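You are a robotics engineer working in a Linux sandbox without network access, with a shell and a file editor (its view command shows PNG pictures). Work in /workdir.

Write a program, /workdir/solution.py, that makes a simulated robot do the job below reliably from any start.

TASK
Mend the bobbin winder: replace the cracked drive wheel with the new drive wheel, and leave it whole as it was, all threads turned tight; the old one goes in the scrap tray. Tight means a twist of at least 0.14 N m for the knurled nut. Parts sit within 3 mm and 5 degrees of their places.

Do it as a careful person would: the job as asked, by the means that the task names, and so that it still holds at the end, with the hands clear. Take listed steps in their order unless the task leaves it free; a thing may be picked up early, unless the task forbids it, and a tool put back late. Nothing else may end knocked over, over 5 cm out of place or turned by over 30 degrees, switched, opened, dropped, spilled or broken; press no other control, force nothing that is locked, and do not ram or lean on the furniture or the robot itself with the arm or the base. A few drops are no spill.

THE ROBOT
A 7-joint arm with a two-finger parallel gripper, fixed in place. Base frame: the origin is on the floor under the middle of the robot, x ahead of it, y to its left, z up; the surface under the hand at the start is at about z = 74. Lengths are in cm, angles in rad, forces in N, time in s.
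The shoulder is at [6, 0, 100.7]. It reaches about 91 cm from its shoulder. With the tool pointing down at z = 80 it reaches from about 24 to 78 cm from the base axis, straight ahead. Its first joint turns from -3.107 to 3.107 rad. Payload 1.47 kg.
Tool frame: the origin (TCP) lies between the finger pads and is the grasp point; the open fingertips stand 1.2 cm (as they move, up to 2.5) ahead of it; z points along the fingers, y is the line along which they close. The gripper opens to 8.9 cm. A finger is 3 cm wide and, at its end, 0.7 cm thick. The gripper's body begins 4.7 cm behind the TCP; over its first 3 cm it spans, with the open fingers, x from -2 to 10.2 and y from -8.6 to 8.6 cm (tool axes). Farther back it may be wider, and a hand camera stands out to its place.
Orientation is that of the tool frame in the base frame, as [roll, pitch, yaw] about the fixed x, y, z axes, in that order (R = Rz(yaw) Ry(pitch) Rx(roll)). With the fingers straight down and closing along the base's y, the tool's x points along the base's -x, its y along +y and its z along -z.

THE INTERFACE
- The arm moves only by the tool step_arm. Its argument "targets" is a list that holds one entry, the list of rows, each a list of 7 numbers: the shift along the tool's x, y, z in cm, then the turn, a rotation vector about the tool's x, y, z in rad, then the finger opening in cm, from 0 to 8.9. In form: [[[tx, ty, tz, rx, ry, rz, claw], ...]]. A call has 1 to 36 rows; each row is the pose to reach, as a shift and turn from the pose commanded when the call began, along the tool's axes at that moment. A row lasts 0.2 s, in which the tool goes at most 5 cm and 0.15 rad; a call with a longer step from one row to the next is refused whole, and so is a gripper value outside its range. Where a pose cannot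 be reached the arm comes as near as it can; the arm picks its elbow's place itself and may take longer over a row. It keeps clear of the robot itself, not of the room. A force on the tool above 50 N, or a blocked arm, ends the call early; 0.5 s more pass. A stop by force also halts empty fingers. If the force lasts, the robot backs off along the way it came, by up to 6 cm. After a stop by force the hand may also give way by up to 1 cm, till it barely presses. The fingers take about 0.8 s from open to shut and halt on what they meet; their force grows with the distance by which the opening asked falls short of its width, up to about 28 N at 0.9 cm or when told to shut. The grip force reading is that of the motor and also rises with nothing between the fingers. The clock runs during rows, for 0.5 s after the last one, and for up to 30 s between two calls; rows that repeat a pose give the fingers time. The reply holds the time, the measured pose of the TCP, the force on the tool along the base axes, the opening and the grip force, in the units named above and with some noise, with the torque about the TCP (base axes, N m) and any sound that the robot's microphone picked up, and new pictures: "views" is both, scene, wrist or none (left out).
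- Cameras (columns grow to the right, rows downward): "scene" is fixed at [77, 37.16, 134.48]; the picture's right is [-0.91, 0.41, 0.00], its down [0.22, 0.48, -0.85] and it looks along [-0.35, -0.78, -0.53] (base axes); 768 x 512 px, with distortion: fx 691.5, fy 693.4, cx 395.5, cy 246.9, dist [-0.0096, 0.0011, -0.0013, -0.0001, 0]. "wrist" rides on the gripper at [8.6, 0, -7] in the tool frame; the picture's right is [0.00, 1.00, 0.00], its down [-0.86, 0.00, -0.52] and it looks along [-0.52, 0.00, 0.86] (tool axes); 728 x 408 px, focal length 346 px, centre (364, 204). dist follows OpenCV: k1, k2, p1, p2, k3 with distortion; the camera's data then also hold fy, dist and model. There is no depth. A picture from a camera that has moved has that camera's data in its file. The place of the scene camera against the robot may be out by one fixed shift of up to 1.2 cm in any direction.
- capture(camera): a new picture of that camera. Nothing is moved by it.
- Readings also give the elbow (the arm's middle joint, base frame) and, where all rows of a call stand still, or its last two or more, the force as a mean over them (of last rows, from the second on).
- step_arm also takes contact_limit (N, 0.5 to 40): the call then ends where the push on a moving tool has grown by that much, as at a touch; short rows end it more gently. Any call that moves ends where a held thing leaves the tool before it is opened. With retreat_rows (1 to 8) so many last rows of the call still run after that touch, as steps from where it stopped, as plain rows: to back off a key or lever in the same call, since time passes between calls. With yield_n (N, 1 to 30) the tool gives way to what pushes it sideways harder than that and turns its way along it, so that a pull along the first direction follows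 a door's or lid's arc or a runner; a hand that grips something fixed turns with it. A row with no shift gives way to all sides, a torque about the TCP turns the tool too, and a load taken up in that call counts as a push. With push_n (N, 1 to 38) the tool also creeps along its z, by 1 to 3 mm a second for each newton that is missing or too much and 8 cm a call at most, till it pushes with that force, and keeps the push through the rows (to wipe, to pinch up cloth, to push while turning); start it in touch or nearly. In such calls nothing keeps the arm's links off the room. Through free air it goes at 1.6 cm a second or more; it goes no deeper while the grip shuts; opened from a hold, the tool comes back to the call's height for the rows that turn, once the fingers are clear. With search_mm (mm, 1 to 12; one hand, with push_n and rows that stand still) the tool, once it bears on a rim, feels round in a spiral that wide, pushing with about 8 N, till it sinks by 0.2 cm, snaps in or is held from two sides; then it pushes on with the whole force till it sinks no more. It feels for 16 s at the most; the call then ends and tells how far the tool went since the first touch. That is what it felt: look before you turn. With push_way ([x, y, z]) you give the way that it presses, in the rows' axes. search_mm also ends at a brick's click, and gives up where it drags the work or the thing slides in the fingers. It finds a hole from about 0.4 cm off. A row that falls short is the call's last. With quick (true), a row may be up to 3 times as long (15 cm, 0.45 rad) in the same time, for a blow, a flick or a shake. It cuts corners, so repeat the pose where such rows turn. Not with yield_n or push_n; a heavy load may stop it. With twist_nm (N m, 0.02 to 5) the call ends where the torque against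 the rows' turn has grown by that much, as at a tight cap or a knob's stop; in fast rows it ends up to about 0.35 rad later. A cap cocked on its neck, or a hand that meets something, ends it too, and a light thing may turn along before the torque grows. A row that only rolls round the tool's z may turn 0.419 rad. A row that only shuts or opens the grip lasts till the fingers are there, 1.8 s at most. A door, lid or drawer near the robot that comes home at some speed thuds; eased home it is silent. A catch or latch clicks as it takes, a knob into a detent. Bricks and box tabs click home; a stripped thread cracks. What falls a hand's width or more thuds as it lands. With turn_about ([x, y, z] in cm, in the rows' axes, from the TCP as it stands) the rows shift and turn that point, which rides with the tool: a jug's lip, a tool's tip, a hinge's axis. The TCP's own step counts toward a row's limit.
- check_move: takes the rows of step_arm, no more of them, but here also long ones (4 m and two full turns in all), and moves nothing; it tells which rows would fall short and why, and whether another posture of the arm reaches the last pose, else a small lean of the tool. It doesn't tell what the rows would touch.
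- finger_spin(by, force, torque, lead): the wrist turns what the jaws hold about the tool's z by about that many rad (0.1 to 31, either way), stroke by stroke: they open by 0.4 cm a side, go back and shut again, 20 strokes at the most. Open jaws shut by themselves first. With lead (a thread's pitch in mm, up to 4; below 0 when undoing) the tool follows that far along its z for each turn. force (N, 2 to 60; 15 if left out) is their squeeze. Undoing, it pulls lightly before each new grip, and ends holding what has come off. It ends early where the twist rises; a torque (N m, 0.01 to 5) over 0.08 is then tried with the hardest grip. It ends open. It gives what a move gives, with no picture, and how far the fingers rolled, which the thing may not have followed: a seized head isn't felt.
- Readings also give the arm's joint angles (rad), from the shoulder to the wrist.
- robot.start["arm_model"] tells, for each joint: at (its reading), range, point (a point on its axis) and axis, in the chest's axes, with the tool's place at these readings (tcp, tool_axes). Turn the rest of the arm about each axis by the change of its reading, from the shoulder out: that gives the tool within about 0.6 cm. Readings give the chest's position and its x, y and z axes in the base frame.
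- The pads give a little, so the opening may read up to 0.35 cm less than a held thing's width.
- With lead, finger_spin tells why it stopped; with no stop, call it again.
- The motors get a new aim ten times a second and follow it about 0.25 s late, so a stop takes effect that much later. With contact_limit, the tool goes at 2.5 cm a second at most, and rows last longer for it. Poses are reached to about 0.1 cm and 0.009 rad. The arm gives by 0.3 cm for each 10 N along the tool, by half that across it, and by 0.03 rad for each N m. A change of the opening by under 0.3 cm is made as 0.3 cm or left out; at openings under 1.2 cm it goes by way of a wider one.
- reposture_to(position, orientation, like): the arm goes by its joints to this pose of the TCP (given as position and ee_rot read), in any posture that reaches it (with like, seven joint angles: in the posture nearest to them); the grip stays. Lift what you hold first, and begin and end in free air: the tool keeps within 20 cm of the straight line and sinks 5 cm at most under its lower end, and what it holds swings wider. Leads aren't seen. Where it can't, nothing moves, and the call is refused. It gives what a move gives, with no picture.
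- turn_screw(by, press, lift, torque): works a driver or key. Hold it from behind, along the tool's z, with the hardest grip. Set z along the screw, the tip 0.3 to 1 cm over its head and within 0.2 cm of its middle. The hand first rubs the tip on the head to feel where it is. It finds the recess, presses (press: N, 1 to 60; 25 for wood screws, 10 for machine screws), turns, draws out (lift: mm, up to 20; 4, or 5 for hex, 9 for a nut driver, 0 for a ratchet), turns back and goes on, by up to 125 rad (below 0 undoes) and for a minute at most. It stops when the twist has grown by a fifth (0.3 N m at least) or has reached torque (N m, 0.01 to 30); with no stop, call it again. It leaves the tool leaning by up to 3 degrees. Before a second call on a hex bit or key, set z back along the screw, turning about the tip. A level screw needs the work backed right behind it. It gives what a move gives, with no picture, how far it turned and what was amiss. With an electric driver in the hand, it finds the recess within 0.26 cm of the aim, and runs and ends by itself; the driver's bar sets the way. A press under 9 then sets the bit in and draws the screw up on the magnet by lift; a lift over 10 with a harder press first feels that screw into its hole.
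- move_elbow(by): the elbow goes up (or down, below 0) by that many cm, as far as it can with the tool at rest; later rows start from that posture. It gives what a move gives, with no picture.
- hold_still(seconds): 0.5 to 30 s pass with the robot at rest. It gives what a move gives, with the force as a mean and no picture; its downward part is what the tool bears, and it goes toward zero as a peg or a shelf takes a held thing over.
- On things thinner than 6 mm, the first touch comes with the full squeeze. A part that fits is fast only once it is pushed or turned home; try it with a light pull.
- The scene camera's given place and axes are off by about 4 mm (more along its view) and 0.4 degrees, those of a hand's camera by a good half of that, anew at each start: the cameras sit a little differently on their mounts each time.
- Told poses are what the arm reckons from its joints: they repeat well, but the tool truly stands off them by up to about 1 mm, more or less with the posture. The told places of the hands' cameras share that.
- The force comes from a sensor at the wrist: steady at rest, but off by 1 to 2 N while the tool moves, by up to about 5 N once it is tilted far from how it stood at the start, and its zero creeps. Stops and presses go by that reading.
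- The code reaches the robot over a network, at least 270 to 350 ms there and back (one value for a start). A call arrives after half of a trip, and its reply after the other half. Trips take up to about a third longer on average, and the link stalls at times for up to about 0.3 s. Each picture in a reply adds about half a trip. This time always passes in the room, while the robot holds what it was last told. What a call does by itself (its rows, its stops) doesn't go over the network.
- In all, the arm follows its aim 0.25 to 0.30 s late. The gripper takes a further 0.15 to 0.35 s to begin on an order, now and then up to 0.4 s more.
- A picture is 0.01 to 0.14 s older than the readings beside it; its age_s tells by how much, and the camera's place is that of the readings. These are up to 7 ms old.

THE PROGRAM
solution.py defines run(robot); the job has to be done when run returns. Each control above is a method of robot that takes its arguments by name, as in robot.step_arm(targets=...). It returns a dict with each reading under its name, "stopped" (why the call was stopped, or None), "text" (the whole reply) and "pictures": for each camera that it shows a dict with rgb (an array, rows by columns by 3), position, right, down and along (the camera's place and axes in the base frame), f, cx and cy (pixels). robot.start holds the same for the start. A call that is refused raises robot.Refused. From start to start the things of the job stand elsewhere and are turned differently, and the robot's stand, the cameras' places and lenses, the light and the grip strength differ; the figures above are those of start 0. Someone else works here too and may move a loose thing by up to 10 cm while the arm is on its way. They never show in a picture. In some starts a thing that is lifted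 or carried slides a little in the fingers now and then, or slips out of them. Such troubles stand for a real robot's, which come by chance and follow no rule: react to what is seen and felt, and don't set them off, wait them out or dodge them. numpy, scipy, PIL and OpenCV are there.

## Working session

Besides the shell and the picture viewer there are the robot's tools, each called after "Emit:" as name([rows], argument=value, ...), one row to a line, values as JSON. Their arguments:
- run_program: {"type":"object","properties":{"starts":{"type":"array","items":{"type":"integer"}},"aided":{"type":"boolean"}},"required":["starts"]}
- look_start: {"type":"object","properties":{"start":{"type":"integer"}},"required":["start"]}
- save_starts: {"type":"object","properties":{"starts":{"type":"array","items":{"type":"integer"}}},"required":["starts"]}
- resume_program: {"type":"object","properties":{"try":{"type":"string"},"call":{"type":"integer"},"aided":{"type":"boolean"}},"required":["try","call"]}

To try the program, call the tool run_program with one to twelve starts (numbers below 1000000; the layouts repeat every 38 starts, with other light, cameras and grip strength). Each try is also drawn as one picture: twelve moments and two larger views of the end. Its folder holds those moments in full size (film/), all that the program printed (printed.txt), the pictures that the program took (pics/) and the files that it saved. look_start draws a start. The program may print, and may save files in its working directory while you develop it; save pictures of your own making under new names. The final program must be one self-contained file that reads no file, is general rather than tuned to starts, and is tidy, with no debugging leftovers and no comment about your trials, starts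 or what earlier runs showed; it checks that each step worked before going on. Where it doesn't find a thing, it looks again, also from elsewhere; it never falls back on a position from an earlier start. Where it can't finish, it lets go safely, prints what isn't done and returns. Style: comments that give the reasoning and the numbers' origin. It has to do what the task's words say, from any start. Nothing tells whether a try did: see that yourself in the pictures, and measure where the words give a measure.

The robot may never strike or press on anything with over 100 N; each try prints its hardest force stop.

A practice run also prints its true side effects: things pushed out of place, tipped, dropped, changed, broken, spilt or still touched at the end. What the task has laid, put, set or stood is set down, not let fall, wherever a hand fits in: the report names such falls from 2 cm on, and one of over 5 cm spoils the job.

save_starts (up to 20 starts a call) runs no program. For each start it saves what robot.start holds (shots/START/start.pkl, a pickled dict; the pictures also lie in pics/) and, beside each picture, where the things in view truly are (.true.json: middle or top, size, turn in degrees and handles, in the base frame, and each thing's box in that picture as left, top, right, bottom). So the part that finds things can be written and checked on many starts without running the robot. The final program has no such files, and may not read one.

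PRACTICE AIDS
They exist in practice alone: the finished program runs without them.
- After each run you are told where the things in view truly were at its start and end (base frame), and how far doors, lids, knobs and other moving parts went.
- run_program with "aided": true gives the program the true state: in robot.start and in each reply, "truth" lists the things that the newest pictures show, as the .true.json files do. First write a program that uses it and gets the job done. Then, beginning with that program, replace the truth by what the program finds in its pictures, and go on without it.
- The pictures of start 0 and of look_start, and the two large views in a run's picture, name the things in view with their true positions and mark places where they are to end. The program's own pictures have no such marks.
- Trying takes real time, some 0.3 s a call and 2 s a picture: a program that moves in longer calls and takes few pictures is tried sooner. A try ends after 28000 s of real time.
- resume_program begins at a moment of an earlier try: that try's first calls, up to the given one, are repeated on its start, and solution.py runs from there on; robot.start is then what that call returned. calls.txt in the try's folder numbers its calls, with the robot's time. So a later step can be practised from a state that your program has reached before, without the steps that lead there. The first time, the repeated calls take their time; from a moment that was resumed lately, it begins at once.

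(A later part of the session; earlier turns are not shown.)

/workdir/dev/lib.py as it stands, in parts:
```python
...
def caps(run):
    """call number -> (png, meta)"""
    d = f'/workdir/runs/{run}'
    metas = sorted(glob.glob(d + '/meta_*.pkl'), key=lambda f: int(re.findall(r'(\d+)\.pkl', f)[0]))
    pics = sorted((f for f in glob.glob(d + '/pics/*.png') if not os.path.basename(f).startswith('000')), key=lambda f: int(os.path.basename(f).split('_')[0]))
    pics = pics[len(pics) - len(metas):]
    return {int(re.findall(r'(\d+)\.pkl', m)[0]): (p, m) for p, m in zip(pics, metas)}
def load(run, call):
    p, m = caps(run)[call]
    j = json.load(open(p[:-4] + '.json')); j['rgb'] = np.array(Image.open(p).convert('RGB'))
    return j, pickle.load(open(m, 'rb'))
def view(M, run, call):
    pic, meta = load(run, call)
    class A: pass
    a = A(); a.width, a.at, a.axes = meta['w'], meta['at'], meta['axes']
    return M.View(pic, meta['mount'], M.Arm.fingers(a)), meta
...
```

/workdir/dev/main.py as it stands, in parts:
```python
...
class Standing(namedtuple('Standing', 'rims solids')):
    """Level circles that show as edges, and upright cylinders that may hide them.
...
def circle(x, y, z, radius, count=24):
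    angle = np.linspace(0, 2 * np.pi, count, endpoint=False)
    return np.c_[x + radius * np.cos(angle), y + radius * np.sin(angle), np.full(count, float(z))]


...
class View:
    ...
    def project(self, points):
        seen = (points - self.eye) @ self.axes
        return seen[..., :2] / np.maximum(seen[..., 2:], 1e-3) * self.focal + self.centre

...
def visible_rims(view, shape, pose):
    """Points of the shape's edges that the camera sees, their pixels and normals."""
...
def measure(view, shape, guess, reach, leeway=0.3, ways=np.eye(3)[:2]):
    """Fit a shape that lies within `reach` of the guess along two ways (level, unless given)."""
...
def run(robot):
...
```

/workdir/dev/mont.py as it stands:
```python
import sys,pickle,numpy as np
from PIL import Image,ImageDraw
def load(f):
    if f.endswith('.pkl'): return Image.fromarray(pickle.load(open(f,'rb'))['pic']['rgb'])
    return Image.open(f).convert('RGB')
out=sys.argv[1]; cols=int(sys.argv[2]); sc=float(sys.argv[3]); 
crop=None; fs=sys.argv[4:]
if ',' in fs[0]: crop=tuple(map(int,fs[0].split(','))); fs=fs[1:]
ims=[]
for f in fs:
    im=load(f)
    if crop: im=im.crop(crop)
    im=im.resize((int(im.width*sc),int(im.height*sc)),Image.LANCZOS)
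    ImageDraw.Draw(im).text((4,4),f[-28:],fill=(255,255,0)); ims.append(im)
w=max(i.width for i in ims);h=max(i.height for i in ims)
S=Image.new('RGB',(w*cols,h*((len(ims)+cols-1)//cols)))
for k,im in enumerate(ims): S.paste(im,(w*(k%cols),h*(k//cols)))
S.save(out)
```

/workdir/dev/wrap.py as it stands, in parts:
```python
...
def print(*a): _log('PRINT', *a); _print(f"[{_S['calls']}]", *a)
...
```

```bash
cd /workdir && sed -n 820,1250p dev/main.py; cat dev/wrap.py dev/x_flip.py dev/lib.py
```

```text
            if seen.quality > SURE:
                shift = apart(seen.pose, self.winder)
                self.winder = fit_pose([seen.edges], seen.pose, self.table + SEAT, 0.02)
                if shift < 0.6:
                    return view
            else:
                self.find_winder()
        raise Setback('the stud does not look as it should')

    def calibrate(self):
        """Learn how the wrist camera really sits, and the exact height of the winder."""
        self.sight_winder(COMPLETE)
        edge_sets, way = [], np.sign(wrist_angle(self.winder, self.work_yaw))
        for quarter in (0, 1, 2):
            self.travel(self.winder, self.work_yaw + way * quarter * np.pi / 2, TRAVEL - 1)
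            seen = measure(self.look(), COMPLETE, self.winder, 1.2)
            if seen.quality < SURE - 0.1:   # from the side, more of the rims lie in shadow
                raise Setback('the nut is not to be made out')
            edge_sets.append(seen.edges)
        self.winder, self.mount = fit_mount(edge_sets, self.winder, 0.3)
        self.nut_top = self.feel_nut_top()
        if self.nut_top is None:
            raise Setback('the nut is not there to touch')
        self.winder[2] = self.nut_top - NUT.height - OLD.height
        self.winder, self.mount = fit_mount(edge_sets, self.winder, 0.01)
        self.table = self.winder[2] - SEAT

    def feel_nut_top(self):
        """Touch the nut from above with nearly shut fingers. Gives None if it is not there."""
        arm, opening = self.arm, 1.2
        expected = self.winder[2] + OLD.height + NUT.height + tip_reach(opening)
        self.travel(self.winder, self.work_yaw, TRAVEL - 1)
        arm.jaws(opening)
        touched = arm.to_height(expected - 0.7, step=0.1, touch=3)
        top = arm.at[2] - tip_reach(opening)
        arm.to_height(arm.aim[2] + 1.5)
        return top if touched else None

    def spot(self, view, *kinds):
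        """Note and name the part that the picture shows most clearly, of those given."""
        found, best = None, None
        for part in kinds:
            seen = part_in(view, part, self.winder, self.block)
            if seen and (best is None or seen.quality > best.quality):
                found, best = part, seen
            if best and best.quality > 0.85:
                break
        if found:
            self.forget(*kinds)
            self.last_seen[found] = best.pose
        return found

    def forget(self, *parts):
        for part in parts:
            self.last_seen.pop(part, None)

    def find(self, *kinds):
        """Look for a part where it was last, then farther afield. Gives it and a close view."""
        last = next((part for part in kinds if part in self.last_seen), None)
        middle = self.last_seen.get(last, self.winder)

        def leads():
            yield last
            for view in self.wider_views(middle):
                case = case_in(view, self.table)
                if case is not None and apart(case, place([CASE_MIDDLE, 0, 0], self.winder)) > 2:
                    self.take_stock(view, case)     # the winder itself may have been moved
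                yield self.spot(view, *kinds)

        for part in filter(None, leads()):
            pose = self.last_seen[part]
            self.travel(pose, self.clear_view(part, pose, self.headings(pose)), TRAVEL + 1)
            self.arm.jaws(8.9)
            view = self.look()
            part = self.spot(view, *kinds)
            if part:
                return part, view
        raise Unfinished(f'the {kinds[0].name} is not to be seen')

    def on_stud(self, part):
        return part in self.last_seen and apart(self.last_seen[part], self.winder) < 0.5

    def in_tray(self, part):
        return self.tray is not None and np.all(
            abs(unplace(self.last_seen[part][:3], self.tray)[:2]) < np.divide(TRAY_SIZE, 2))

    def hover_over_tray(self):
        """Stand over the tray's middle, with the hand turned so that it fits in."""
        for _ in range(4):
            if self.tray is not None:
                grips = [Grip(yaw, 0, OLD.width) for yaw in self.headings(self.tray)]
                self.travel(self.tray, self.roomiest(OLD, self.tray, grips).yaw, TRAVEL + 3)
                self.tray, whole = tray_in(self.look(), self.table)
                if whole and apart(self.tray, self.arm.aim) < 2.5:
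                    return
            if self.tray is None:
                trays = (tray_in(view, self.table)[0] for view in self.wider_views(self.winder))
                self.tray = next((tray for tray in trays if tray is not None), None)
        raise Unfinished('the scrap tray is not to be seen')

    # ---- handling parts

    def grips_for(self, part, tipping):
        """Ways to take a part where it lies, the best first. Shifted ones fit next to a wall."""
        pose = self.last_seen[part]
        shifts = (TIPPING_SHIFT, 0, -TIPPING_SHIFT) if tipping else (0,) if self.on_stud(part) else (0, 0.8, -0.8)
        if part is not TOPPLED:
            return [Grip(yaw, shift, part.width) for shift in shifts for yaw in self.headings(pose)]
        # Across its wall if that can be; else by its ends, to fetch it into the open.
        along, across = (self.by_ease(pose, pose[3] + turn + np.array([0, np.pi]), WRIST_RANGE + 0.4)
                         for turn in (0, np.pi / 2))
        return ([Grip(yaw, shift, NUT.width) for shift in shifts for yaw in along]
                + [Grip(yaw, shift, NUT.height) for shift in (0, 0.9, -0.9) for yaw in across])

    def locate(self, part, yaw, opening):
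        """Measure a part from two heights, the second as low as the hand has room."""
        arm, pose = self.arm, self.last_seen[part]
        self.travel(pose, yaw)
        arm.jaws(opening)
        first = measure(self.look(), part.shape, pose, 2.0, leeway=1.0)
        if first.quality < SURE:
            raise Setback(f'the {part.name} is not where it was')
        low, obstacles = first.pose[:3] + (grip_height(part) + 3.2) * UP, self.obstacles(but=part)
        while low[2] < arm.aim[2] - 1 and clearance(obstacles, low, yaw, opening) < 0.2:
            low = low + UP
        if arm.move(low, yaw, touch=5):
            raise Setback(f'something is in the way of the {part.name}')
        second = measure(self.look(), part.shape, first.pose, 0.5)
        if second.quality < SURE:
            raise Setback(f'the {part.name} is not where it was')
        self.last_seen[part] = fit_pose([first.edges, second.edges], second.pose, second.pose[2], 1.0)

    def pick(self, part, tipping=False):
        """Take a part by its sides and lift it."""
        arm, pose = self.arm, self.last_seen[part]
        grip = self.roomiest(part, pose, self.grips_for(part, tipping))
        self.locate(part, self.clear_view(part, pose, [grip.yaw] + self.headings(pose)), grip.width + PLAY)
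        pose = self.last_seen[part]
        if part is TOPPLED:                 # its heading is known better now
            grip = self.roomiest(part, pose, self.grips_for(part, tipping))
        tcp = pose[:3] + grip.shift * level(grip.yaw) + grip_height(part) * UP
        room = clearance(self.obstacles(but=part, leaflet=False), tcp, grip.yaw, grip.width + PLAY)
        if room < -0.3 and not self.on_stud(part):
            raise Setback(f'the fingers have no room around the {part.name}')
        if abs(wrapped(arm.yaw - grip.yaw)) > 0.3:
            self.travel(tcp, grip.yaw)
        if arm.opening != grip.width + PLAY:
            arm.jaws(grip.width + PLAY)
        arm.settle(np.r_[tcp[:2], max(arm.aim[2] - 1, tcp[2] + 2.2)], grip.yaw)
        if arm.to_height(tcp[2], step=0.4, touch=5):
            raise Setback(f'the fingers met something at the {part.name}')
        self.take_hold(part, grip)

    def take_hold(self, part, grip):
        arm = self.arm
        arm.jaws(0)
        if abs(arm.width - grip.width) > 0.4:
            raise Setback(f'the fingers missed the {part.name}')
        arm.held, arm.grip = part, grip
        self.forget(part)
        # Slowly at first: the part may have to slide off a stud or peg.
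        arm.to_height(arm.aim[2] + 2.8, step=0.4)

    def in_hand(self, view=None):
        """Where the held part is now, by sight: it may have slid in the fingers."""
        arm, part = self.arm, self.arm.held
        ways = np.array([level(arm.yaw), UP])
        seen = measure(view or self.look(), part.shape, arm.held_pose(), 1.2, ways=ways)
        if seen.quality < SURE:
            raise Setback(f'the {part.name} sits askew in the fingers')
        return seen.pose[:3]

    def set_down(self, support):
        """Lower the held part until it bears on something at about that height; let go."""
        arm, part = self.arm, self.arm.held
        rest = support + grip_height(part)
        touched = arm.to_height(rest + 1.5, touch=4) or arm.to_height(rest - 0.8, step=0.15, touch=3)
        if not touched or arm.at[2] > rest + 1.6:
            self.bare_spots = [point for point in self.bare_spots if apart(point, arm.at) > 5]
            raise Setback(f'the {part.name} found no place to stand')
        self.last_seen[part] = np.r_[arm.at[:2], support, arm.yaw]
        arm.jaws(arm.grip.width + 0.9)
        self.rise()

    def best_spot(self, lanes):
        """A bare spot near the stud, and one of its lanes of points that keeps clear of things."""
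        if not self.bare_spots:
            raise Unfinished('there is no free place on the table')
        obstacles = self.obstacles()

        def merit(spot, lane):
            room = min(apart(obstacles, point).min() for point in lane)
            return (min(room, 8 if len(lane) == 1 else 11) - 0.25 * apart(spot, self.winder)
                    + 0.2 * apart(self.leaflet, spot).min(initial=25))
        options = [(spot + self.table * UP, lane) for spot in self.bare_spots for lane in lanes(spot)]
        return max(options, key=lambda option: merit(*option))

    def park(self, turn=0.0):
        """Put the held part on a free patch of table, turned from the usual heading if asked."""
        arm = self.arm
        spot, _ = self.best_spot(lambda spot: [[spot]])
        yaws = sorted(self.headings(spot), key=lambda yaw: abs(wrapped(yaw - self.work_yaw - turn)))
        grips = [arm.grip._replace(yaw=yaw) for yaw in yaws]
        self.travel(spot, self.roomiest(arm.held, spot, grips).yaw)
        self.set_down(self.table)

    def tip_over(self):
        """Set the held nut down leaning so far that it falls on by a quarter turn in all."""
        # The hand leans across the arm's plane, where the wrist stays high; it then
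        # lies low over a lane that runs 25 cm back from the spot.
        spot, lane = self.best_spot(lambda spot: [spot + np.outer([0, 6, 12, 18, 25], level(azimuth(spot) + turn))
                                                  for turn in (-2.0, -1.6, -1.2, 1.2, 1.6, 2.0)])
        back = lane[-1] - lane[0]
        self.travel(spot, np.arctan2(-back[1], -back[0]))
        self.arm.lean_by(TIPPING_LEAN)
        self.set_down(self.table)

    def free_hand(self):
        """Put down whatever is held, and rise clear."""
        arm = self.arm
        for _ in range(3):
            try:
                if arm.held:
                    self.park()
                if arm.opening == 0:
                    arm.jaws(min(max(arm.width + 0.9, 3.4), 8.9))
                return self.rise()
            except (Setback, Unfinished) as trouble:
                print(f'While clearing the hand: {trouble}.')

    # ---- the nut

    def straddle_nut(self, underside):
        """Stand with open fingers on either side of the nut, exactly on the stud's axis."""
        arm, tcp = self.arm, np.r_[self.winder[:2], underside + grip_height(NUT)]
        arm.jaws(NUT.width + PLAY)
        arm.turn(self.work_yaw)
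        if arm.aim[2] > tcp[2] + 1:
            arm.settle(tcp + 2.2 * UP, self.work_yaw)
            if arm.move(tcp, step=0.4, touch=5):
                raise Setback('the fingers met something at the nut')
        arm.settle(tcp, self.work_yaw)

    def spin_nut(self, way, torque):
        """One spell of turning the nut on (1) or off (-1). Gives the reason why it stopped."""
        underside = self.last_seen[NUT][2]
        self.straddle_nut(underside)
        stopped, rise = self.arm.spin(way, torque)
        if 'shut on nothing' in stopped:
            self.forget(NUT)
            raise Setback('the nut is gone from the stud')
        self.note_nut_at(underside + rise)
        return stopped

    def note_nut_at(self, underside):
        z = np.clip(underside, self.winder[2] + OLD.height, self.winder[2] + STUD)
        self.last_seen[NUT] = np.r_[self.winder[:2], z, 0]

    def unscrew_nut(self):
        """Spin the nut off its stud and end up holding it. Its six turns take three spells."""
        self.sight_winder(COMPLETE, WITH_WHEEL)
        for torque in (0.6, 0.6, 0.6, 1.2, 1.2, 1.2):
            if 'come off' in self.spin_nut(-1, torque):
                return self.take_hold(NUT, Grip(self.arm.yaw, 0, NUT.width))
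        raise Setback('the nut does not come off')

    def fetch_nut(self):
        """End up holding the nut with its hole down, wherever and however it lies."""
        arm = self.arm
        for _ in range(8):                  # out of a corner, turned round, and two quarter turns
            if not self.on_stud(NUT):
                part, view = self.find(*NUTS)
            if self.on_stud(NUT):           # it may have caught the thread, so never just pull
                return self.unscrew_nut()
            if part is NUT and hole_darkness(view, NUT, self.last_seen[NUT]) < HOLE:
                return self.pick(NUT)
            self.pick(part, tipping=True)
            if arm.grip[1:] != (TIPPING_SHIFT, NUT.width):
                self.park()
            elif part is TOPPLED and hole_darkness(self.look(), part, arm.held_pose()) > HOLE:
                self.park(turn=np.pi)       # tipping lifts the camera's side, which must be the closed end
            else:
                self.tip_over()
        raise Setback('the nut will not stand on its open end')

    def line_up(self, shape):
        """Bring the held part to 0.8 over the stud, which should look like `shape`."""
        arm = self.arm
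        at = self.in_hand(self.sight_winder(shape))
        # The arm has 0.1 cm of play, so each round settles for a little less.
        for tolerance in (0.05, 0.07, 0.1, 0.12, 0.15):
            arm.move(arm.aim + self.winder[:3] + (STUD + 0.8) * UP - at)
            at = self.in_hand()
            if apart(at, self.winder) < tolerance:
                return at
        raise Setback(f'the {arm.held.name} does not line up with the stud')

    # ---- the steps

    def survey(self):
        if self.spot(self.find_winder(), NEW):
            self.block = self.last_seen[NEW]
        self.calibrate()
        self.last_seen[OLD] = self.winder.copy()
        self.note_nut_at(self.nut_top - NUT.height)
        if not self.bare_spots:
            raise Setback('there is no free place to put the nut')

    def remove_nut(self):
        """Take the nut off and leave it on the table, out of the way."""
        for _ in range(3):
            if not self.on_stud(NUT):
                part, _ = self.find(*NUTS)
                if self.last_seen[part][2] < self.table + 0.6 and not self.in_tray(part):
                    return
            self.fetch_nut()
            self.park()
        raise Setback('the nut does not stay on the table')

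    def scrap_old_wheel(self):
        """Lift the cracked wheel off the stud and lay it in the tray."""
        for _ in range(3):
            self.find(OLD)
            if self.in_tray(OLD):
                return
            self.pick(OLD)
            self.hover_over_tray()
            self.arm.move(np.r_[self.tray[:2], self.arm.aim[2]])
            self.set_down(self.table + TRAY_FLOOR)
        raise Setback('the cracked wheel does not stay in the tray')

    def fit_new_wheel(self):
        """Slide the new wheel down the stud, onto the collar."""
        arm = self.arm
        for _ in range(3):
            self.find(NEW)
            if self.on_stud(NEW) and self.last_seen[NEW][2] < self.winder[2] + 0.3:
                return
            self.pick(NEW)
            at = self.line_up(BARE)
            arm.to_height(arm.aim[2] + self.winder[2] - at[2] - 0.5, step=0.12, touch=6)
            # The fit is close, and the tyre only just passes the spindle: it often catches.
            searches = 0
            while self.in_hand()[2] > self.winder[2] + 0.25:
                if searches == 3:
                    raise Setback('the new wheel does not go down on the stud')
                arm.feel_in()
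                searches += 1
            self.last_seen[NEW] = self.winder.copy()
            arm.jaws(NEW.width + PLAY)
        raise Setback('the new wheel does not stay seated')

    def fit_nut(self):
        """Set the nut on the stud, spin it tight, and feel that it is down as far as it was."""
        arm = self.arm
        self.fetch_nut()                    # off the stud again, if an attempt has failed there
        at = self.line_up(WITH_WHEEL)
        if not arm.to_height(arm.aim[2] + self.winder[2] + NEW.height - at[2], step=0.1, touch=4):
            raise Setback('the nut did not meet the stud')
        at = self.in_hand()
        if apart(at, self.winder) > 0.25:
            raise Setback('the nut slid off the end of the stud')
        self.note_nut_at(at[2])
        # Three spells take it down. The last try asks for less, in case the pads slip early.
        tight = any('rose to the torque' in self.spin_nut(1, torque) for torque in [TIGHT] * 5 + [0.19])
        top = self.feel_nut_top()
        if top is None:
            self.forget(NUT)
            raise Setback('the nut is gone from the stud')
        self.note_nut_at(top - NUT.height)
        if top > self.nut_top + 0.15:
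            raise Setback('the nut is not down on the wheel')
        if not tight:
            raise Setback('the nut does not come tight')


def run(robot):
    job = Job(robot)
    steps = [('finding the winder', job.survey), ('taking the nut off', job.remove_nut),
             ('scrapping the cracked wheel', job.scrap_old_wheel),
             ('fitting the new wheel', job.fit_new_wheel), ('tightening the nut', job.fit_nut)]
    outcome = 'The new wheel is on, the nut is tight and the cracked wheel is in the scrap tray.'
    for index, (_, step) in enumerate(steps):
        try:
            job.retry(step)
        except Unfinished as reason:
            outcome = f'Stopped, as {reason}. Not done: ' + ', '.join(name for name, _ in steps[index:]) + '.'
            break
    job.free_hand()
    with suppress(Setback):
        job.rise(TRAVEL + 8)
    print(outcome)


# ---- dev wrapper (never part of the final file)
import functools as _ft, pickle as _pk, traceback as _tb
np.set_printoptions(precision=2, suppress=True, linewidth=200)
_S = dict(t=0, truth={}, calls=0, pics=0, depth=0)
def _log(*a): open('log.txt', 'a').write(f"{_S['calls']:3d} {_S['t']:6.1f} " + '  ' * _S['depth'] + ' '.join(map(str, a)).replace('\n', ' ') + '\n')
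def _f(x):
    if isinstance(x, Part): return 'toppled' if x is TOPPLED else x.name.split()[0]
    if isinstance(x, Sighting): return f'{x.pose} q{x.quality:.2f}'
    if isinstance(x, View): return 'view'
    if isinstance(x, Grip): return f'grip({np.degrees(x.yaw):.0f},{x.shift},{x.width})'
    if isinstance(x, (Standing, Lying)): return {BARE: 'BARE', WITH_WHEEL: 'WITH_WHEEL', COMPLETE: 'COMPLETE', NUT_SHAPE: 'nut', WHEEL_SHAPE: 'wheel'}.get(x, 'shape')
    if isinstance(x, (float, np.floating)): return f'{x:.2f}'
    if isinstance(x, tuple): return '(' + ', '.join(map(_f, x)) + ')'
    if callable(x): return x.__name__
    return str(x)[:90]
class _R:
    def __init__(s, r): s._r = r; s.start = r.start; s.Refused = r.Refused
    def __getattr__(s, n):
        f = getattr(s._r, n)
        def g(**k):
            rep = f(**k); _S['calls'] += 1; _S['t'] = rep.get('time', _S['t'])
            for x in rep.get('truth') or []:
                if 'centre' in x:
                    o = _S['truth'].get(x['name']); _S['truth'][x['name']] = x
                    if o and x['name'] in ('scrap tray', 'peg block', 'bobbin winder', 'leaflet') and np.linalg.norm(np.subtract(o['centre'], x['centre'])) > .25: _log('MOVED', x['name'], o['centre'], x['centre'])
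            if 'elbow' in rep: open('joints.txt', 'a').write(f"{_S['calls']} {n} {rep['position']} yaw {np.degrees(rep['ee_rot'][2]) % 360:.0f} J {np.array(rep['joint angles'])} elbow {rep['elbow']}\n")
            if n == 'capture':
                _S['pics'] += 1; j = _S.get('job')
                if j: _pk.dump(dict(cam=k['camera'], at=j.arm.at, axes=j.arm.axes, w=j.arm.width, mount=j.mount, winder=j.winder, truth=dict(_S['truth'])), open(f"meta_{_S['calls']:03d}.pkl", 'wb'))
            elif n != 'step_arm' or rep['stopped'] or 'reach' in rep['text'] or 'sound' in rep['text'] or 'heard' in rep['text']:
                ex = [l for l in rep['text'].split('\n') if l and not l.startswith(('time', 'position', 'ee_rot', 'contact_force', 'ft_torque', 'grip_width', 'finger_force', 'joint', 'elbow', 'chest', 'mean', 'stopped', 'strokes'))]
                _log('>', n, rep['position'], 'w', rep['grip_width'], 'F', rep['contact_force'], 'Tz', rep['ft_torque'][2], (rep['stopped'] or '')[:110].replace('the force on the tool changed', 'touch'), *ex)
            return rep
        return g
def _trace(owner, name, skip=1, enter=False):
    f = getattr(owner, name) if owner else globals()[name]
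    @_ft.wraps(f)
    def g(*a, **k):
        if enter: _log(name, *map(_f, a[skip:])); _S['depth'] += 1
        try: r = f(*a, **k)
        finally:
            if enter: _S['depth'] -= 1
        if r is not None and not isinstance(r, View) and not (name == 'measure' and _S.get('quiet')): _log(name, *([] if enter else map(_f, a[skip:skip + 1])), '=', _f(r), *_truth(name, a))
        return r
    if owner: setattr(owner, name, g)
    else: globals()[name] = g
def _truth(name, a):
    p = a[1] if name in ('find', 'locate') else _S['job'].arm.held if name == 'in_hand' else None
    x = p and _S['truth'].get(p.name)
    return ('  true', np.array(x['centre']) - p.height / 2 * UP, 'tilt', x['tilt']) if x else ()
_pi = part_in
def part_in(*a):
    _S['quiet'] = True
    try: r = _pi(*a)
    finally: _S['quiet'] = False
    _log('part_in', _f(a[1]), _f(r), *_truth('find', a)); return r
for _n in ('measure',): _trace(None, _n)
for _n in ('case_in', 'tray_in', 'fit_mount', 'hole_darkness'): _trace(None, _n, 9)
for _n in ('in_hand', 'feel_nut_top', 'roomiest', 'clear_view'): _trace(Job, _n, 9)
for _n in ('retry', 'find', 'pick', 'park', 'set_down', 'line_up', 'overview', 'free_hand', 'hover_over_tray', 'sight_winder', 'tip_over', 'unscrew_nut', 'fetch_nut', 'locate'): _trace(Job, _n, 1, True)
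_init = Job.__init__
def _i(s, r): _init(s, r); _S['job'] = s
Job.__init__ = _i
_print = print
def print(*a): _log('PRINT', *a); _print(f"[{_S['calls']}]", *a)
_run = run
def run(robot):
    try: _run(_R(robot))
    except Exception: _log(_tb.format_exc()); raise

# dev test of the righting: turn the nut over on purpose after it has been parked
_rn = Job.remove_nut
def remove_nut(self):
    _rn(self)
    if not _S.get('flipped'):
        _S['flipped'] = True
        self.pick(NUT, tipping=True); self.tip_over()
        part, view = self.find(*NUTS)
        if part is TOPPLED and self.robot.start['position'][0] * 100 % 2 > 1:
            self.pick(part, tipping=True); hole_darkness(self.look(), part, self.arm.held_pose()); self.tip_over()
        self.fetch_nut(); self.park()
        raise Unfinished('test over')
Job.remove_nut = remove_nut
import glob, os, json, pickle, re, sys, numpy as np
from PIL import Image
sys.path.insert(0, '/workdir/dev')
def caps(run):
    """call number -> (png, meta)"""
    d = f'/workdir/runs/{run}'
    metas = sorted(glob.glob(d + '/meta_*.pkl'), key=lambda f: int(re.findall(r'(\d+)\.pkl', f)[0]))
    pics = sorted((f for f in glob.glob(d + '/pics/*.png') if not os.path.basename(f).startswith('000')), key=lambda f: int(os.path.basename(f).split('_')[0]))
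    pics = pics[len(pics) - len(metas):]
    return {int(re.findall(r'(\d+)\.pkl', m)[0]): (p, m) for p, m in zip(pics, metas)}
def load(run, call):
    p, m = caps(run)[call]
    j = json.load(open(p[:-4] + '.json')); j['rgb'] = np.array(Image.open(p).convert('RGB'))
    return j, pickle.load(open(m, 'rb'))
def view(M, run, call):
    pic, meta = load(run, call)
    class A: pass
    a = A(); a.width, a.at, a.axes = meta['w'], meta['at'], meta['axes']
    return M.View(pic, meta['mount'], M.Arm.fingers(a)), meta
if __name__ == '__main__':
    # lib.py out cols scale [crop] run:call,call ...
    import subprocess
    args = sys.argv[1:]; fs = []; head = []
    for a in args:
        if ':' in a:
            r, cs = a.split(':'); c = caps(r); fs += [c[int(k)][0] for k in cs.split(',')]
        else: head.append(a)
    subprocess.run(['python', '/workdir/dev/mont.py'] + head + fs)
```

```bash
cd /workdir && ls runs | tail -20 && cat dev/mont.py && cat runs/017_start114/log.txt | cut -c1-220 | sed -n 30,140p
```

```text
014_start47
014_start7
014_start74
015_start101
015_start105
015_start110
015_start111
015_start112
015_start113
015_start114
015_start115
015_start116
015_start117
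015_start118
015_start47
016_start101
017_start109
017_start114
017_start116
017_start117
import sys,pickle,numpy as np
from PIL import Image,ImageDraw
def load(f):
    if f.endswith('.pkl'): return Image.fromarray(pickle.load(open(f,'rb'))['pic']['rgb'])
    return Image.open(f).convert('RGB')
out=sys.argv[1]; cols=int(sys.argv[2]); sc=float(sys.argv[3]); 
crop=None; fs=sys.argv[4:]
if ',' in fs[0]: crop=tuple(map(int,fs[0].split(','))); fs=fs[1:]
ims=[]
for f in fs:
    im=load(f)
    if crop: im=im.crop(crop)
    im=im.resize((int(im.width*sc),int(im.height*sc)),Image.LANCZOS)
    ImageDraw.Draw(im).text((4,4),f[-28:],fill=(255,255,0)); ims.append(im)
w=max(i.width for i in ims);h=max(i.height for i in ims)
S=Image.new('RGB',(w*cols,h*((len(ims)+cols-1)//cols)))
for k,im in enumerate(ims): S.paste(im,(w*(k%cols),h*(k//cols)))
S.save(out)
 38  123.9       > finger_spin [49.93, -28.66, 84.85] w 3.81 F [0.1, 0.3, 0.0] Tz 0.02  fingers rolled: -17.628
 44  199.5       > finger_spin [49.84, -28.64, 85.03] w 3.81 F [0.1, -0.1, 0.0] Tz 0.01  fingers rolled: -17.628
 48  216.0       > finger_spin [49.89, -28.74, 85.69] w 2.53 F [0.1, -0.3, -0.1] Tz 0.01 it has come off its thread and is still held fingers rolled: -4.538
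 50  219.6   park
 50  219.6     roomiest = grip(225,0,2.5)
 53  226.2     set_down 74.06
 55  233.8       > step_arm [38.49, -19.31, 77.47] w 2.5 F [-0.1, -0.1, 0.4] Tz 0.01 stopped in row 8: touch by as much as was asked; the commanded pose now lies on the ro
 57  237.2   find knurled toppled
 57  237.2     clear_view = 3.93
 59  239.7     > move_elbow [38.48, -19.28, 90.05] w 3.39 F [0.1, 0.1, -0.2] Tz 0.02  out of reach, approached as far as the arm can: row 1
 63  244.0     part_in knurled [ 38.48 -19.26  74.15  -0.  ] q0.97   true [ 38.4 -19.4  74. ] tilt 0
 63  244.0   find = (knurled, view)   true [ 38.4 -19.4  74. ] tilt 0
 63  244.0   pick knurled
 63  244.0     roomiest = grip(225,0.7,2.5)
 63  244.0     clear_view = 3.93
 63  244.0     locate knurled 3.93 3.70
 67  249.1       measure nut = [ 38.47 -19.33  74.24  -0.  ] q0.99
 69  254.1       measure nut = [ 38.38 -19.41  74.22  -0.15] q0.91
 73  262.1   tip_over
 77  270.6     set_down 74.06
 79  279.0       > step_arm [38.39, -19.26, 76.91] w 2.5 F [0.4, -1.0, 0.6] Tz 0.16 stopped in row 12: touch by as much as was asked; the commanded pose now lies on the r
 82  285.3   find knurled toppled
 82  285.3     clear_view = 3.93
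 87  292.2     part_in knurled None   true [ 38.4 -18.8  74.3] tilt 90
 87  292.2     part_in toppled [ 38.48 -18.68  74.07   0.58] q0.91   true [ 38.4  -18.8   73.95] tilt 90
 87  292.2   find = (toppled, view)   true [ 38.4 -18.8  74.3] tilt 90
 87  292.2   fetch_nut
 87  292.2     find knurled toppled
 87  292.2       clear_view = 3.93
 90  296.5       part_in knurled None   true [ 38.4 -18.8  74.3] tilt 90
 90  296.5       part_in toppled [ 38.49 -18.7   74.08   0.57] q0.89   true [ 38.4  -18.8   73.95] tilt 90
 90  296.5     find = (toppled, view)   true [ 38.4 -18.8  74.3] tilt 90
 90  296.5     pick toppled
 90  296.5       roomiest = grip(213,0.7,2.5)
 90  296.5       clear_view = 3.72
 90  296.5       locate toppled 3.72 3.70
 94  302.9         measure shape = [ 38.49 -18.72  74.14   0.58] q0.88
 96  308.1         measure shape = [ 38.53 -18.72  74.     0.55] q0.70
 96  308.1       roomiest = grip(212,0.7,2.5)
101  316.0     hole_darkness = 0.03
101  316.0     tip_over
103  321.1       > step_arm [37.91, -19.14, 89.05] w 0.0 F [0.2, -0.1, -0.2] Tz 0.02 stopped in row 10: the held thing left the tool; the commanded pose is now the measured one heard: thud
103  321.1   PRINT Setback: the knurled nut slipped out of the fingers.
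103  321.1   free_hand
104  322.9   find knurled toppled
104  322.9     overview [ 49.93 -28.58  80.26]
106  330.3       > reposture_to [35.93, -29.52, 110.06] w 8.9 F [0.3, -0.4, 0.0] Tz 0.02 
107  330.3     case_in = [ 46.4  -31.91  79.06   0.79]
107  330.3     part_in knurled None   true [ 20.7 -37.2  74. ] tilt 180
107  330.3     part_in toppled [ 59.44 -61.24  74.06   0.63] q0.79   true [ 20.7  -37.2   73.65] tilt 180
107  330.3     clear_view = 3.93
109  336.5     MOVED leaflet [72.1, -46.2, 87.3] [73.9, -49.3, 87.3]
111  337.7     part_in knurled None   true [ 20.7 -37.2  74. ] tilt 180
111  337.7     part_in toppled None   true [ 20.7  -37.2   73.65] tilt 180
111  337.7     overview [ 63.35 -37.3   80.26]
113  344.5       > reposture_to [49.32, -38.16, 109.98] w 8.9 F [-0.2, 0.2, -0.1] Tz 0.02 
114  344.5     case_in = [ 46.52 -32.09  79.06   0.79]
114  344.5     part_in knurled [ 47.74 -30.83  79.06   0.65] q0.84   true [ 20.7 -37.2  74. ] tilt 180
114  344.5     part_in toppled [ 48.16 -30.7   79.07   0.75] q0.74   true [ 20.7  -37.2   73.65] tilt 180
114  344.5     clear_view = 5.24
119  352.7     part_in knurled [ 47.39 -30.77  79.07  -0.  ] q0.81   true [ 20.7 -37.2  74. ] tilt 180
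119  352.7     part_in toppled [ 20.93 -37.29  74.09  -0.05] q0.75   true [ 20.7  -37.2   73.65] tilt 180
119  352.7   find = (knurled, view)   true [ 20.7 -37.2  74. ] tilt 180
119  352.7   fetch_nut
119  352.7     find knurled toppled
119  352.7       clear_view = 7.33
123  359.6       part_in knurled [ 47.39 -31.2   79.04   0.29] q0.75   true [ 20.7 -37.2  74. ] tilt 180
123  359.6       part_in toppled None   true [ 20.7  -37.2   73.65] tilt 180
123  359.6     find = (knurled, view)   true [ 20.7 -37.2  74. ] tilt 180
123  359.6     hole_darkness = 0.49
123  359.6     pick knurled
123  359.6       roomiest = grip(240,0.7,2.5)
123  359.6       clear_view = 9.95
123  359.6       locate knurled 9.95 3.70
128  368.8         measure nut = [ 47.71 -30.85  79.18   0.29] q0.70
130  371.9         measure nut = [ 47.65 -30.93  79.39   0.29] q0.65
130  371.9   PRINT Setback: the fingers have no room around the knurled nut.
130  371.9   free_hand
131  373.7   find knurled toppled
131  373.7     clear_view = 6.81
136  380.5     part_in knurled [ 47.29 -31.11  79.04  -0.07] q0.88   true [ 20.7 -37.2  74. ] tilt 180
136  380.5   find = (knurled, view)   true [ 20.7 -37.2  74. ] tilt 180
136  380.5   fetch_nut
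136  380.5     find knurled toppled
136  380.5       clear_view = 9.43
140  386.9       part_in knurled [ 47.78 -31.    79.08  -0.  ] q0.74   true [ 20.7 -37.2  74. ] tilt 180
140  386.9       part_in toppled [ 64.57 -62.65  74.11   2.19] q0.76   true [ 20.7  -37.2   73.65] tilt 180
140  386.9     find = (toppled, view)   true [ 20.7 -37.2  74. ] tilt 180
140  386.9     pick toppled
140  386.9       roomiest = grip(216,0.9,1.8)
140  386.9       clear_view = 3.76
140  386.9       locate toppled 3.76 3.00
144  394.4         measure shape = [ 65.91 -64.27  73.74   2.31] q0.22
144  394.4   PRINT Setback: the knurled nut is not where it was.
144  394.4   free_hand
144  394.4   find knurled toppled
144  394.4     clear_view = 3.93
148  399.6     part_in knurled None   true [ 20.7 -37.2  74. ] tilt 180
148  399.6     part_in toppled None   true [ 20.7  -37.2   73.65] tilt 180
148  399.6     overview [ 64.57 -62.65  74.11]
150  406.2       > reposture_to [43.21, -50.05, 110.06] w 8.9 F [0.1, -0.2, -0.2] Tz 0.02 
151  406.2     case_in = [ 46.41 -32.18  79.06   0.79]
151  406.2     part_in knurled None   true [ 20.7 -37.2  74. ] tilt 180
151  406.2     part_in toppled None   true [ 20.7  -37.2   73.65] tilt 180
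151  406.2     overview [ 75.5  -74.34  74.11]
153  410.0       > reposture_to [44.21, -49.34, 110.05] w 8.9 F [0.3, -0.2, 0.2] Tz 0.02 
154  410.0     case_in = [ 46.38 -32.2   79.06   0.79]
154  410.0     part_in knurled None   true [ 20.7 -37.2  74. ] tilt 180
154  410.0     part_in toppled None   true [ 20.7  -37.2   73.65] tilt 180
154  410.0     overview [ 76.26 -51.73  74.11]
156  413.9       > reposture_to [51.86, -42.32, 110.06] w 8.9 F [0.1, -0.1, 0.1] Tz 0.03 
```

```bash
cd /workdir && python -c "
import sys; sys.path.insert(0,'dev'); import lib
for r in ('017_start109','017_start114','017_start116','017_start117'): print(r, list(lib.caps(r)))
"; cat runs/017_start109/log.txt | cut -c1-200 | sed -n 40,150p
```

```text
017_start109 [1, 4, 8, 11, 16, 22, 32, 58, 62, 64, 75, 80, 83, 87, 89, 97, 106, 109, 113, 115, 125, 127, 129, 135, 138, 140, 144, 148, 150, 169, 174, 176, 184, 200, 204, 206, 211, 225, 229, 231, 238, 240, 242]
017_start114 [1, 4, 8, 11, 16, 22, 32, 63, 67, 69, 87, 90, 94, 96, 101, 107, 111, 114, 119, 123, 128, 130, 136, 140, 144, 148, 151, 154, 157, 160, 163]
017_start116 [1, 4, 8, 11, 16, 21, 31, 57, 61, 63, 68, 71, 75, 77, 84, 93, 96, 100, 102, 111, 113, 115, 117, 119, 125, 128, 133, 135, 145, 147, 149, 151, 153]
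017_start117 [1, 4, 8, 11, 16, 21, 31, 59, 63, 65, 83, 86, 90, 92, 97, 109, 113, 115, 120, 131, 136, 139, 143, 145, 155, 164, 167, 171, 173, 180, 182, 184, 186, 192, 195, 200, 202, 207, 219, 223, 225, 230, 244, 248, 250, 257, 259, 261]
 58  240.8   find = (knurled, view)   true [ 34.4 -29.7  74. ] tilt 0
 58  240.8   pick knurled
 58  240.8     roomiest = grip(225,0.7,2.5)
 58  240.8     clear_view = 3.93
 58  240.8     locate knurled 3.93 3.70
 62  245.9       measure nut = [ 34.43 -29.7   74.05   0.  ] q0.95
 64  251.0       measure nut = [ 34.4  -29.72  74.02   0.  ] q0.93
 68  259.0   tip_over
 71  264.1     > step_arm [32.12, -27.71, 89.04] w 0.0 F [-0.6, -0.3, 0.2] Tz 0.01 stopped in row 7: the held thing left the tool; the commanded pose is now the measured one heard: thud
 71  264.1   PRINT Setback: the knurled nut slipped out of the fingers.
 71  264.1   free_hand
 72  266.0   find knurled toppled
 72  266.0     overview [ 46.37 -39.28  80.23]
 74  272.6       > reposture_to [32.5, -37.47, 110.01] w 8.87 F [0.1, 0.0, 0.0] Tz 0.01 
 75  272.6     case_in = [ 42.68 -42.74  79.04   0.79]
 75  272.6     part_in knurled [ 33.42 -19.42  74.05  -0.  ] q0.68   true [ 33.2 -19.3  74. ] tilt 180
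 75  272.6     part_in toppled [ 33.35 -19.61  74.04   1.24] q0.79   true [ 33.2  -19.3   73.65] tilt 180
 75  272.6     clear_view = 3.93
 80  281.3     part_in knurled None   true [ 33.2 -19.3  74. ] tilt 180
 80  281.3     part_in toppled [ 33.34 -19.53  74.02   0.06] q0.64   true [ 33.2  -19.3   73.65] tilt 180
 80  281.3   find = (toppled, view)   true [ 33.2 -19.3  74. ] tilt 180
 80  281.3 retry scrap_old_wheel
 80  281.3   find cracked
 80  281.3     clear_view = 3.93
 83  286.9     part_in cracked [ 46.35 -39.33  80.25   0.  ] q0.96   true [ 46.3 -39.2  80.2] tilt 0
 83  286.9   find = (cracked, view)   true [ 46.3 -39.2  80.2] tilt 0
 83  286.9   pick cracked
 83  286.9     roomiest = grip(225,0,4.4)
 83  286.9     clear_view = 3.93
 83  286.9     locate cracked 3.93 5.60
 87  292.6       measure wheel = [ 46.35 -39.33  80.26   0.  ] q0.93
 89  295.4       measure wheel = [ 46.33 -39.33  80.25   0.  ] q0.93
 94  304.9   hover_over_tray
 94  304.9     roomiest = grip(225,0,4.4)
 97  309.1     tray_in = ([ 23.5  -52.85  74.04   1.86], True)
 98  310.9   set_down 74.44
100  320.8     > step_arm [23.48, -52.91, 77.15] w 4.39 F [-0.2, -0.1, 0.8] Tz 0.01 stopped in row 13: touch by as much as was asked; the commanded pose now lies on the r
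102  324.6   find cracked
102  324.6     clear_view = 3.93
106  328.8     part_in cracked [ 23.55 -52.94  74.6    0.  ] q0.95   true [ 23.6 -52.9  74.4] tilt 0
106  328.8   find = (cracked, view)   true [ 23.6 -52.9  74.4] tilt 0
106  328.8 retry fit_new_wheel
106  328.8   find new
106  328.8     clear_view = 3.93
109  335.1     part_in new [ 48.35 -24.44  76.19   0.  ] q0.95   true [ 48.3 -24.4  76.1] tilt 0
109  335.1   find = (new, view)   true [ 48.3 -24.4  76.1] tilt 0
109  335.1   pick new
109  335.1     roomiest = grip(225,0,4.4)
109  335.1     clear_view = 3.93
109  335.1     locate new 3.93 5.60
113  340.6       measure wheel = [ 48.35 -24.44  76.22   0.  ] q0.94
115  345.0       measure wheel = [ 48.33 -24.46  76.15   0.  ] q0.98
122  356.9   line_up BARE
122  356.9     sight_winder BARE
125  360.4       measure BARE = [ 46.37 -39.32  80.29   3.93] q1.00
125  360.4     measure wheel = [ 46.37 -39.33  86.45  -2.35] q0.98
125  360.4     in_hand = [ 46.37 -39.33  86.45]   true [ 46.3 -39.2  86.4] tilt 0
127  362.3     measure wheel = [ 46.37 -39.36  82.7   -2.35] q0.98
127  362.3     in_hand = [ 46.37 -39.36  82.7 ]   true [ 46.4 -39.3  82.7] tilt 0
127  362.3   line_up = [ 46.37 -39.36  82.7 ]
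128  368.8   > step_arm [46.41, -39.21, 83.48] w 4.25 F [0.1, 0.0, 0.1] Tz 0.01 stopped in row 25: touch by as much as was asked; the commanded pose now lies on the r
129  368.8   measure wheel = [ 46.36 -39.34  80.28  -2.35] q0.91
129  368.8   in_hand = [ 46.36 -39.34  80.28]   true [ 46.4 -39.2  80.2] tilt 0
130  371.5   find new
130  371.5     clear_view = 3.93
135  377.2     part_in new [ 46.36 -39.32  80.3   -0.  ] q0.96   true [ 46.4 -39.2  80.2] tilt 0
135  377.2   find = (new, view)   true [ 46.4 -39.2  80.2] tilt 0
135  377.2 retry fit_nut
135  377.2   fetch_nut
135  377.2     find knurled toppled
135  377.2       clear_view = 3.93
138  382.9       part_in knurled None   true [ 33.2 -19.3  74. ] tilt 180
138  382.9       part_in toppled None   true [ 33.2  -19.3   73.65] tilt 180
138  382.9       overview [ 33.34 -19.53  74.02]
140  387.0       case_in = [ 46.47 -37.93  79.04   2.36]
140  387.0       measure COMPLETE = [ 48.9  -40.56  80.23   2.31] q0.26
140  387.0       measure WITH_WHEEL = [ 48.15 -40.73  80.23   2.35] q0.26
140  387.0       measure BARE = [ 47.96 -39.6   80.23   2.35] q0.43
140  387.0       measure COMPLETE = [ 42.1  -35.62  80.24   5.5 ] q0.33
140  387.0       measure WITH_WHEEL = [ 42.13 -35.66  80.24   5.48] q0.33
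140  387.0       measure BARE = [ 42.02 -35.7   80.25   5.51] q0.45
140  387.0       part_in knurled None   true [ 33.2 -19.3  74. ] tilt 180
140  387.0       part_in toppled [ 33.42 -19.38  74.05   0.53] q0.66   true [ 33.2  -19.3   73.65] tilt 180
140  387.0       clear_view = 3.93
144  394.1       part_in knurled [ 33.31 -19.35  74.22   0.  ] q0.67   true [ 33.2 -19.3  74. ] tilt 180
144  394.1       part_in toppled [ 33.2  -19.32  74.05   1.5 ] q0.61   true [ 33.2  -19.3   73.65] tilt 180
144  394.1     find = (knurled, view)   true [ 33.2 -19.3  74. ] tilt 180
144  394.1     hole_darkness = 2.01
144  394.1     pick knurled
144  394.1       roomiest = grip(225,0.7,2.5)
144  394.1       clear_view = 3.93
144  394.1       locate knurled 3.93 3.70
148  400.4         measure nut = [ 33.22 -19.43  74.62   0.  ] q0.68
150  405.2         measure nut = [ 32.76 -19.89  75.02  -0.  ] q0.69
155  414.4     tip_over
159  423.1       set_down 74.04
161  431.5         > step_arm [32.11, -27.77, 76.96] w 2.48 F [0.5, 0.6, 0.4] Tz -0.03 stopped in row 12: touch by as much as was asked; the commanded pose now lies on the r
164  438.0     find knurled toppled
164  438.0       clear_view = 3.93
169  445.0       part_in knurled None   true [ 32.7 -27.9  74.3] tilt 90
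169  445.0       part_in toppled [ 32.86 -27.85  73.74   0.34] q0.99   true [ 32.7  -27.9   73.95] tilt 90
169  445.0     find = (toppled, view)   true [ 32.7 -27.9  74.3] tilt 90
169  445.0     pick toppled
169  445.0       roomiest = grip(199,0.7,2.5)
169  445.0       clear_view = 3.48
169  445.0       locate toppled 3.48 3.70
174  452.9         measure shape = [ 32.93 -27.91  73.63   0.33] q1.00
176  458.1         measure shape = [ 32.91 -27.87  73.7    0.3 ] q0.86
176  458.1       roomiest = grip(198,0.7,2.5)
184  469.5     hole_darkness = 0.98
184  469.5     park
```

```bash
cd /workdir && cat > dev/z3.py <<'E'
import sys; sys.path.insert(0,'dev'); import lib, main as M, numpy as np, cv2
from PIL import Image
tiles=[]
def crop(run,call,p=None,shape=None,pose=None,half=2.2):
    v,m=lib.view(M,run,call); pic,_=lib.load(run,call)
    t=m['truth']['knurled nut']; c=np.array(t['centre'],float) if p is None else np.array(p,float)
    px=v.project(c); r=half*v.focal/np.linalg.norm(v.eye-c)
    s=170/r
    A=np.array([[s,0,170-s*px[0]],[0,s,170-s*px[1]]])
    im=cv2.warpAffine(pic['rgb'],A,(340,340),flags=cv2.INTER_CUBIC)
    im=(255*(im/255.)**0.6).astype(np.uint8)
    if shape is not None:
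        _,pp,_=M.visible_rims(v,shape,pose)
        for q in pp@A[:,:2].T+A[:,2]: cv2.circle(im,tuple(int(x) for x in q),1,(255,0,0),-1)
    cv2.putText(im,f'{run[-3:]}:{call}',(4,14),0,0.5,(255,255,0))
    return im
if __name__=='__main__':
    L=[('017_start109',c) for c in (75,80,138,140,144,148,150)]+[('017_start114',c) for c in (107,119)]+[('017_start109',c) for c in (58,62,64)]
    ims=[crop(*x) for x in L]
    Image.fromarray(np.vstack([np.hstack(ims[k:k+4]) for k in (0,4,8)])).save('/tmp/up.png')
E
python dev/z3.py
```

```text
(no output)
```

View /tmp/up.png

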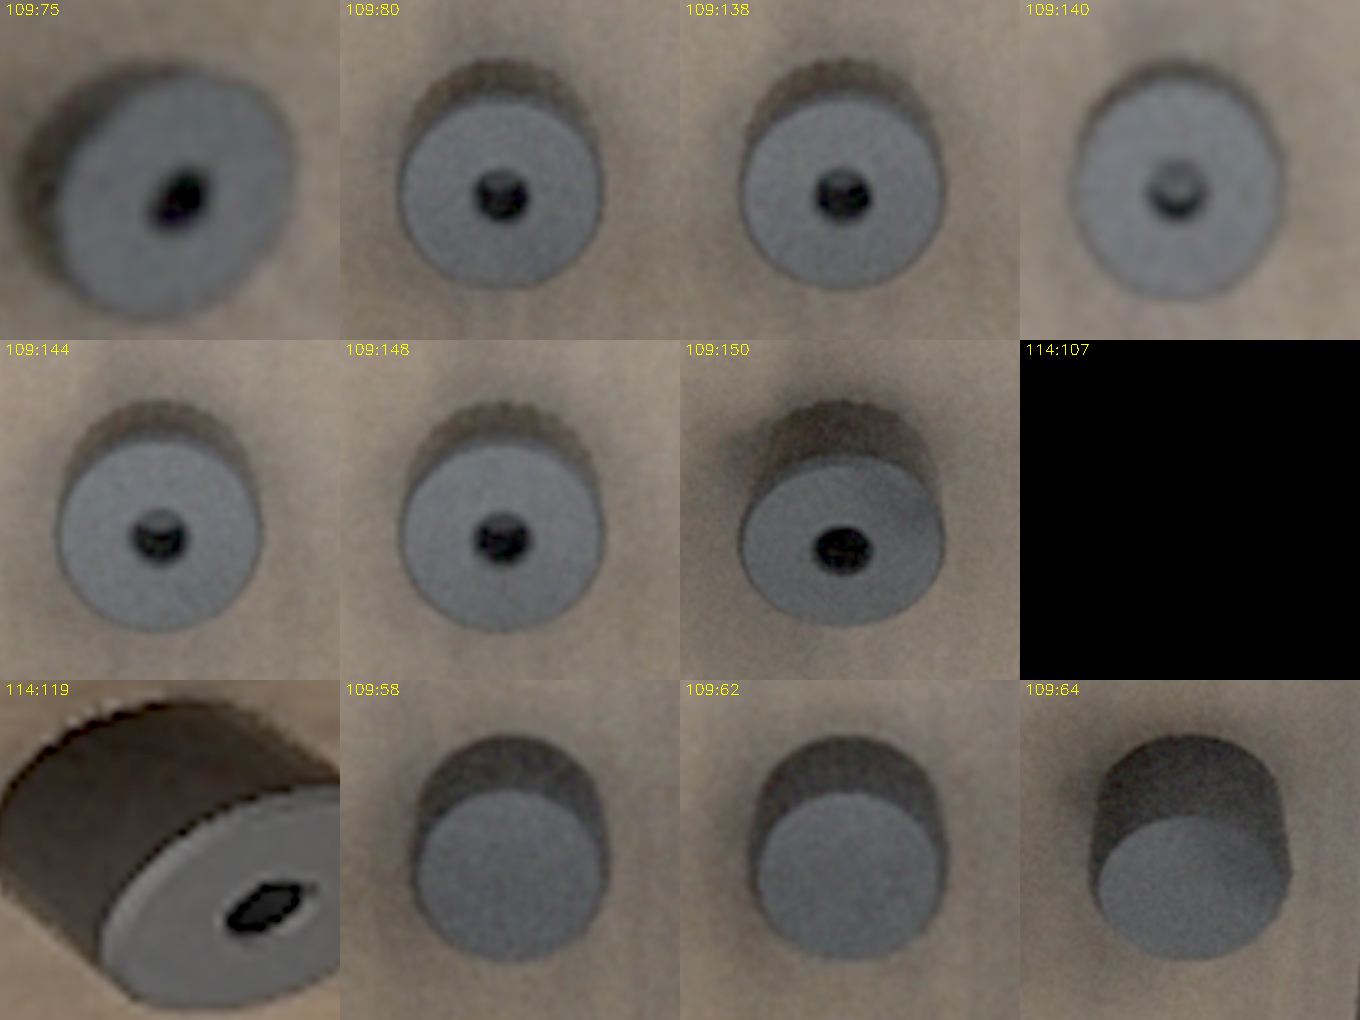

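```bash
cd /workdir && cat > dev/z4.py <<'E'
import sys; sys.path.insert(0,'dev'); import lib, main as M, numpy as np, itertools
np.set_printoptions(precision=2,suppress=True)
L=[('017_start109',c) for c in (75,80,138,140,144,148,150)]+[('017_start114',119)]
V=[]
for r,c in L:
    v,m=lib.view(M,r,c); t=np.array(m['truth']['knurled nut']['centre'],float); V.append((v,np.r_[t[:2],m['winder'][2]-6.2,0]))
res=[]
for rt,rh,zb,rb in itertools.product((1.18,1.22,1.26),(0.3,0.33),(0.05,0.15,0.3),(1.2,1.25,1.3)):
    S=M.Standing(((0,1.8,rt,0),(0,1.8,rh,0),(0,zb,rb,1)),((0,0,1.8,1.27),))
    s=[M.measure(v,S,p,0.6,leeway=0.05) for v,p in V]
    res.append((np.mean([x.quality for x in s]),rt,rh,zb,rb,np.array([x.quality for x in s]),np.array([x.pose[2] for x in s])))
for r in sorted(res,key=lambda r:-r[0])[:8]: print(r)
E
python dev/z4.py
```

```text
(np.float64(0.9407407824839018), 1.26, 0.33, 0.3, 1.25, array([0.95, 0.96, 0.96, 0.89, 0.96, 0.98, 0.83, 0.97]), array([74.03, 74.05, 74.08, 74.13, 74.08, 74.1 , 74.09, 74.52]))
(np.float64(0.9238986357679018), 1.26, 0.33, 0.3, 1.3, array([0.94, 0.95, 0.95, 0.88, 0.94, 0.95, 0.83, 0.96]), array([74.03, 74.02, 74.04, 74.08, 74.04, 74.03, 74.02, 74.29]))
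(np.float64(0.920096702206794), 1.26, 0.33, 0.05, 1.2, array([0.94, 0.97, 0.95, 0.86, 0.96, 0.97, 0.85, 0.84]), array([74.02, 74.03, 74.07, 74.13, 74.07, 74.08, 73.94, 73.93]))
(np.float64(0.9199422003321085), 1.26, 0.33, 0.15, 1.2, array([0.95, 0.94, 0.94, 0.88, 0.95, 0.94, 0.81, 0.93]), array([74.03, 74.07, 74.11, 74.18, 74.12, 74.18, 74.05, 74.15]))
(np.float64(0.9145705129650084), 1.26, 0.33, 0.15, 1.25, array([0.95, 0.94, 0.95, 0.89, 0.92, 0.96, 0.84, 0.86]), array([74.02, 73.99, 74.04, 74.1 , 74.04, 74.03, 73.92, 74.05]))
(np.float64(0.9098596824514256), 1.22, 0.33, 0.3, 1.2, array([0.94, 0.94, 0.96, 0.78, 0.92, 0.95, 0.82, 0.97]), array([74.08, 74.43, 74.56, 74.16, 74.49, 74.65, 74.4 , 75.03]))
(np.float64(0.9083709961003539), 1.26, 0.33, 0.3, 1.2, array([0.95, 0.92, 0.92, 0.88, 0.93, 0.92, 0.78, 0.97]), array([74.05, 74.22, 74.31, 74.24, 74.39, 74.48, 74.27, 74.76]))
(np.float64(0.9042001029386351), 1.26, 0.3, 0.3, 1.25, array([0.96, 0.94, 0.93, 0.87, 0.93, 0.95, 0.68, 0.97]), array([74.03, 74.08, 74.12, 74.13, 74.14, 74.16, 74.07, 74.56]))
```

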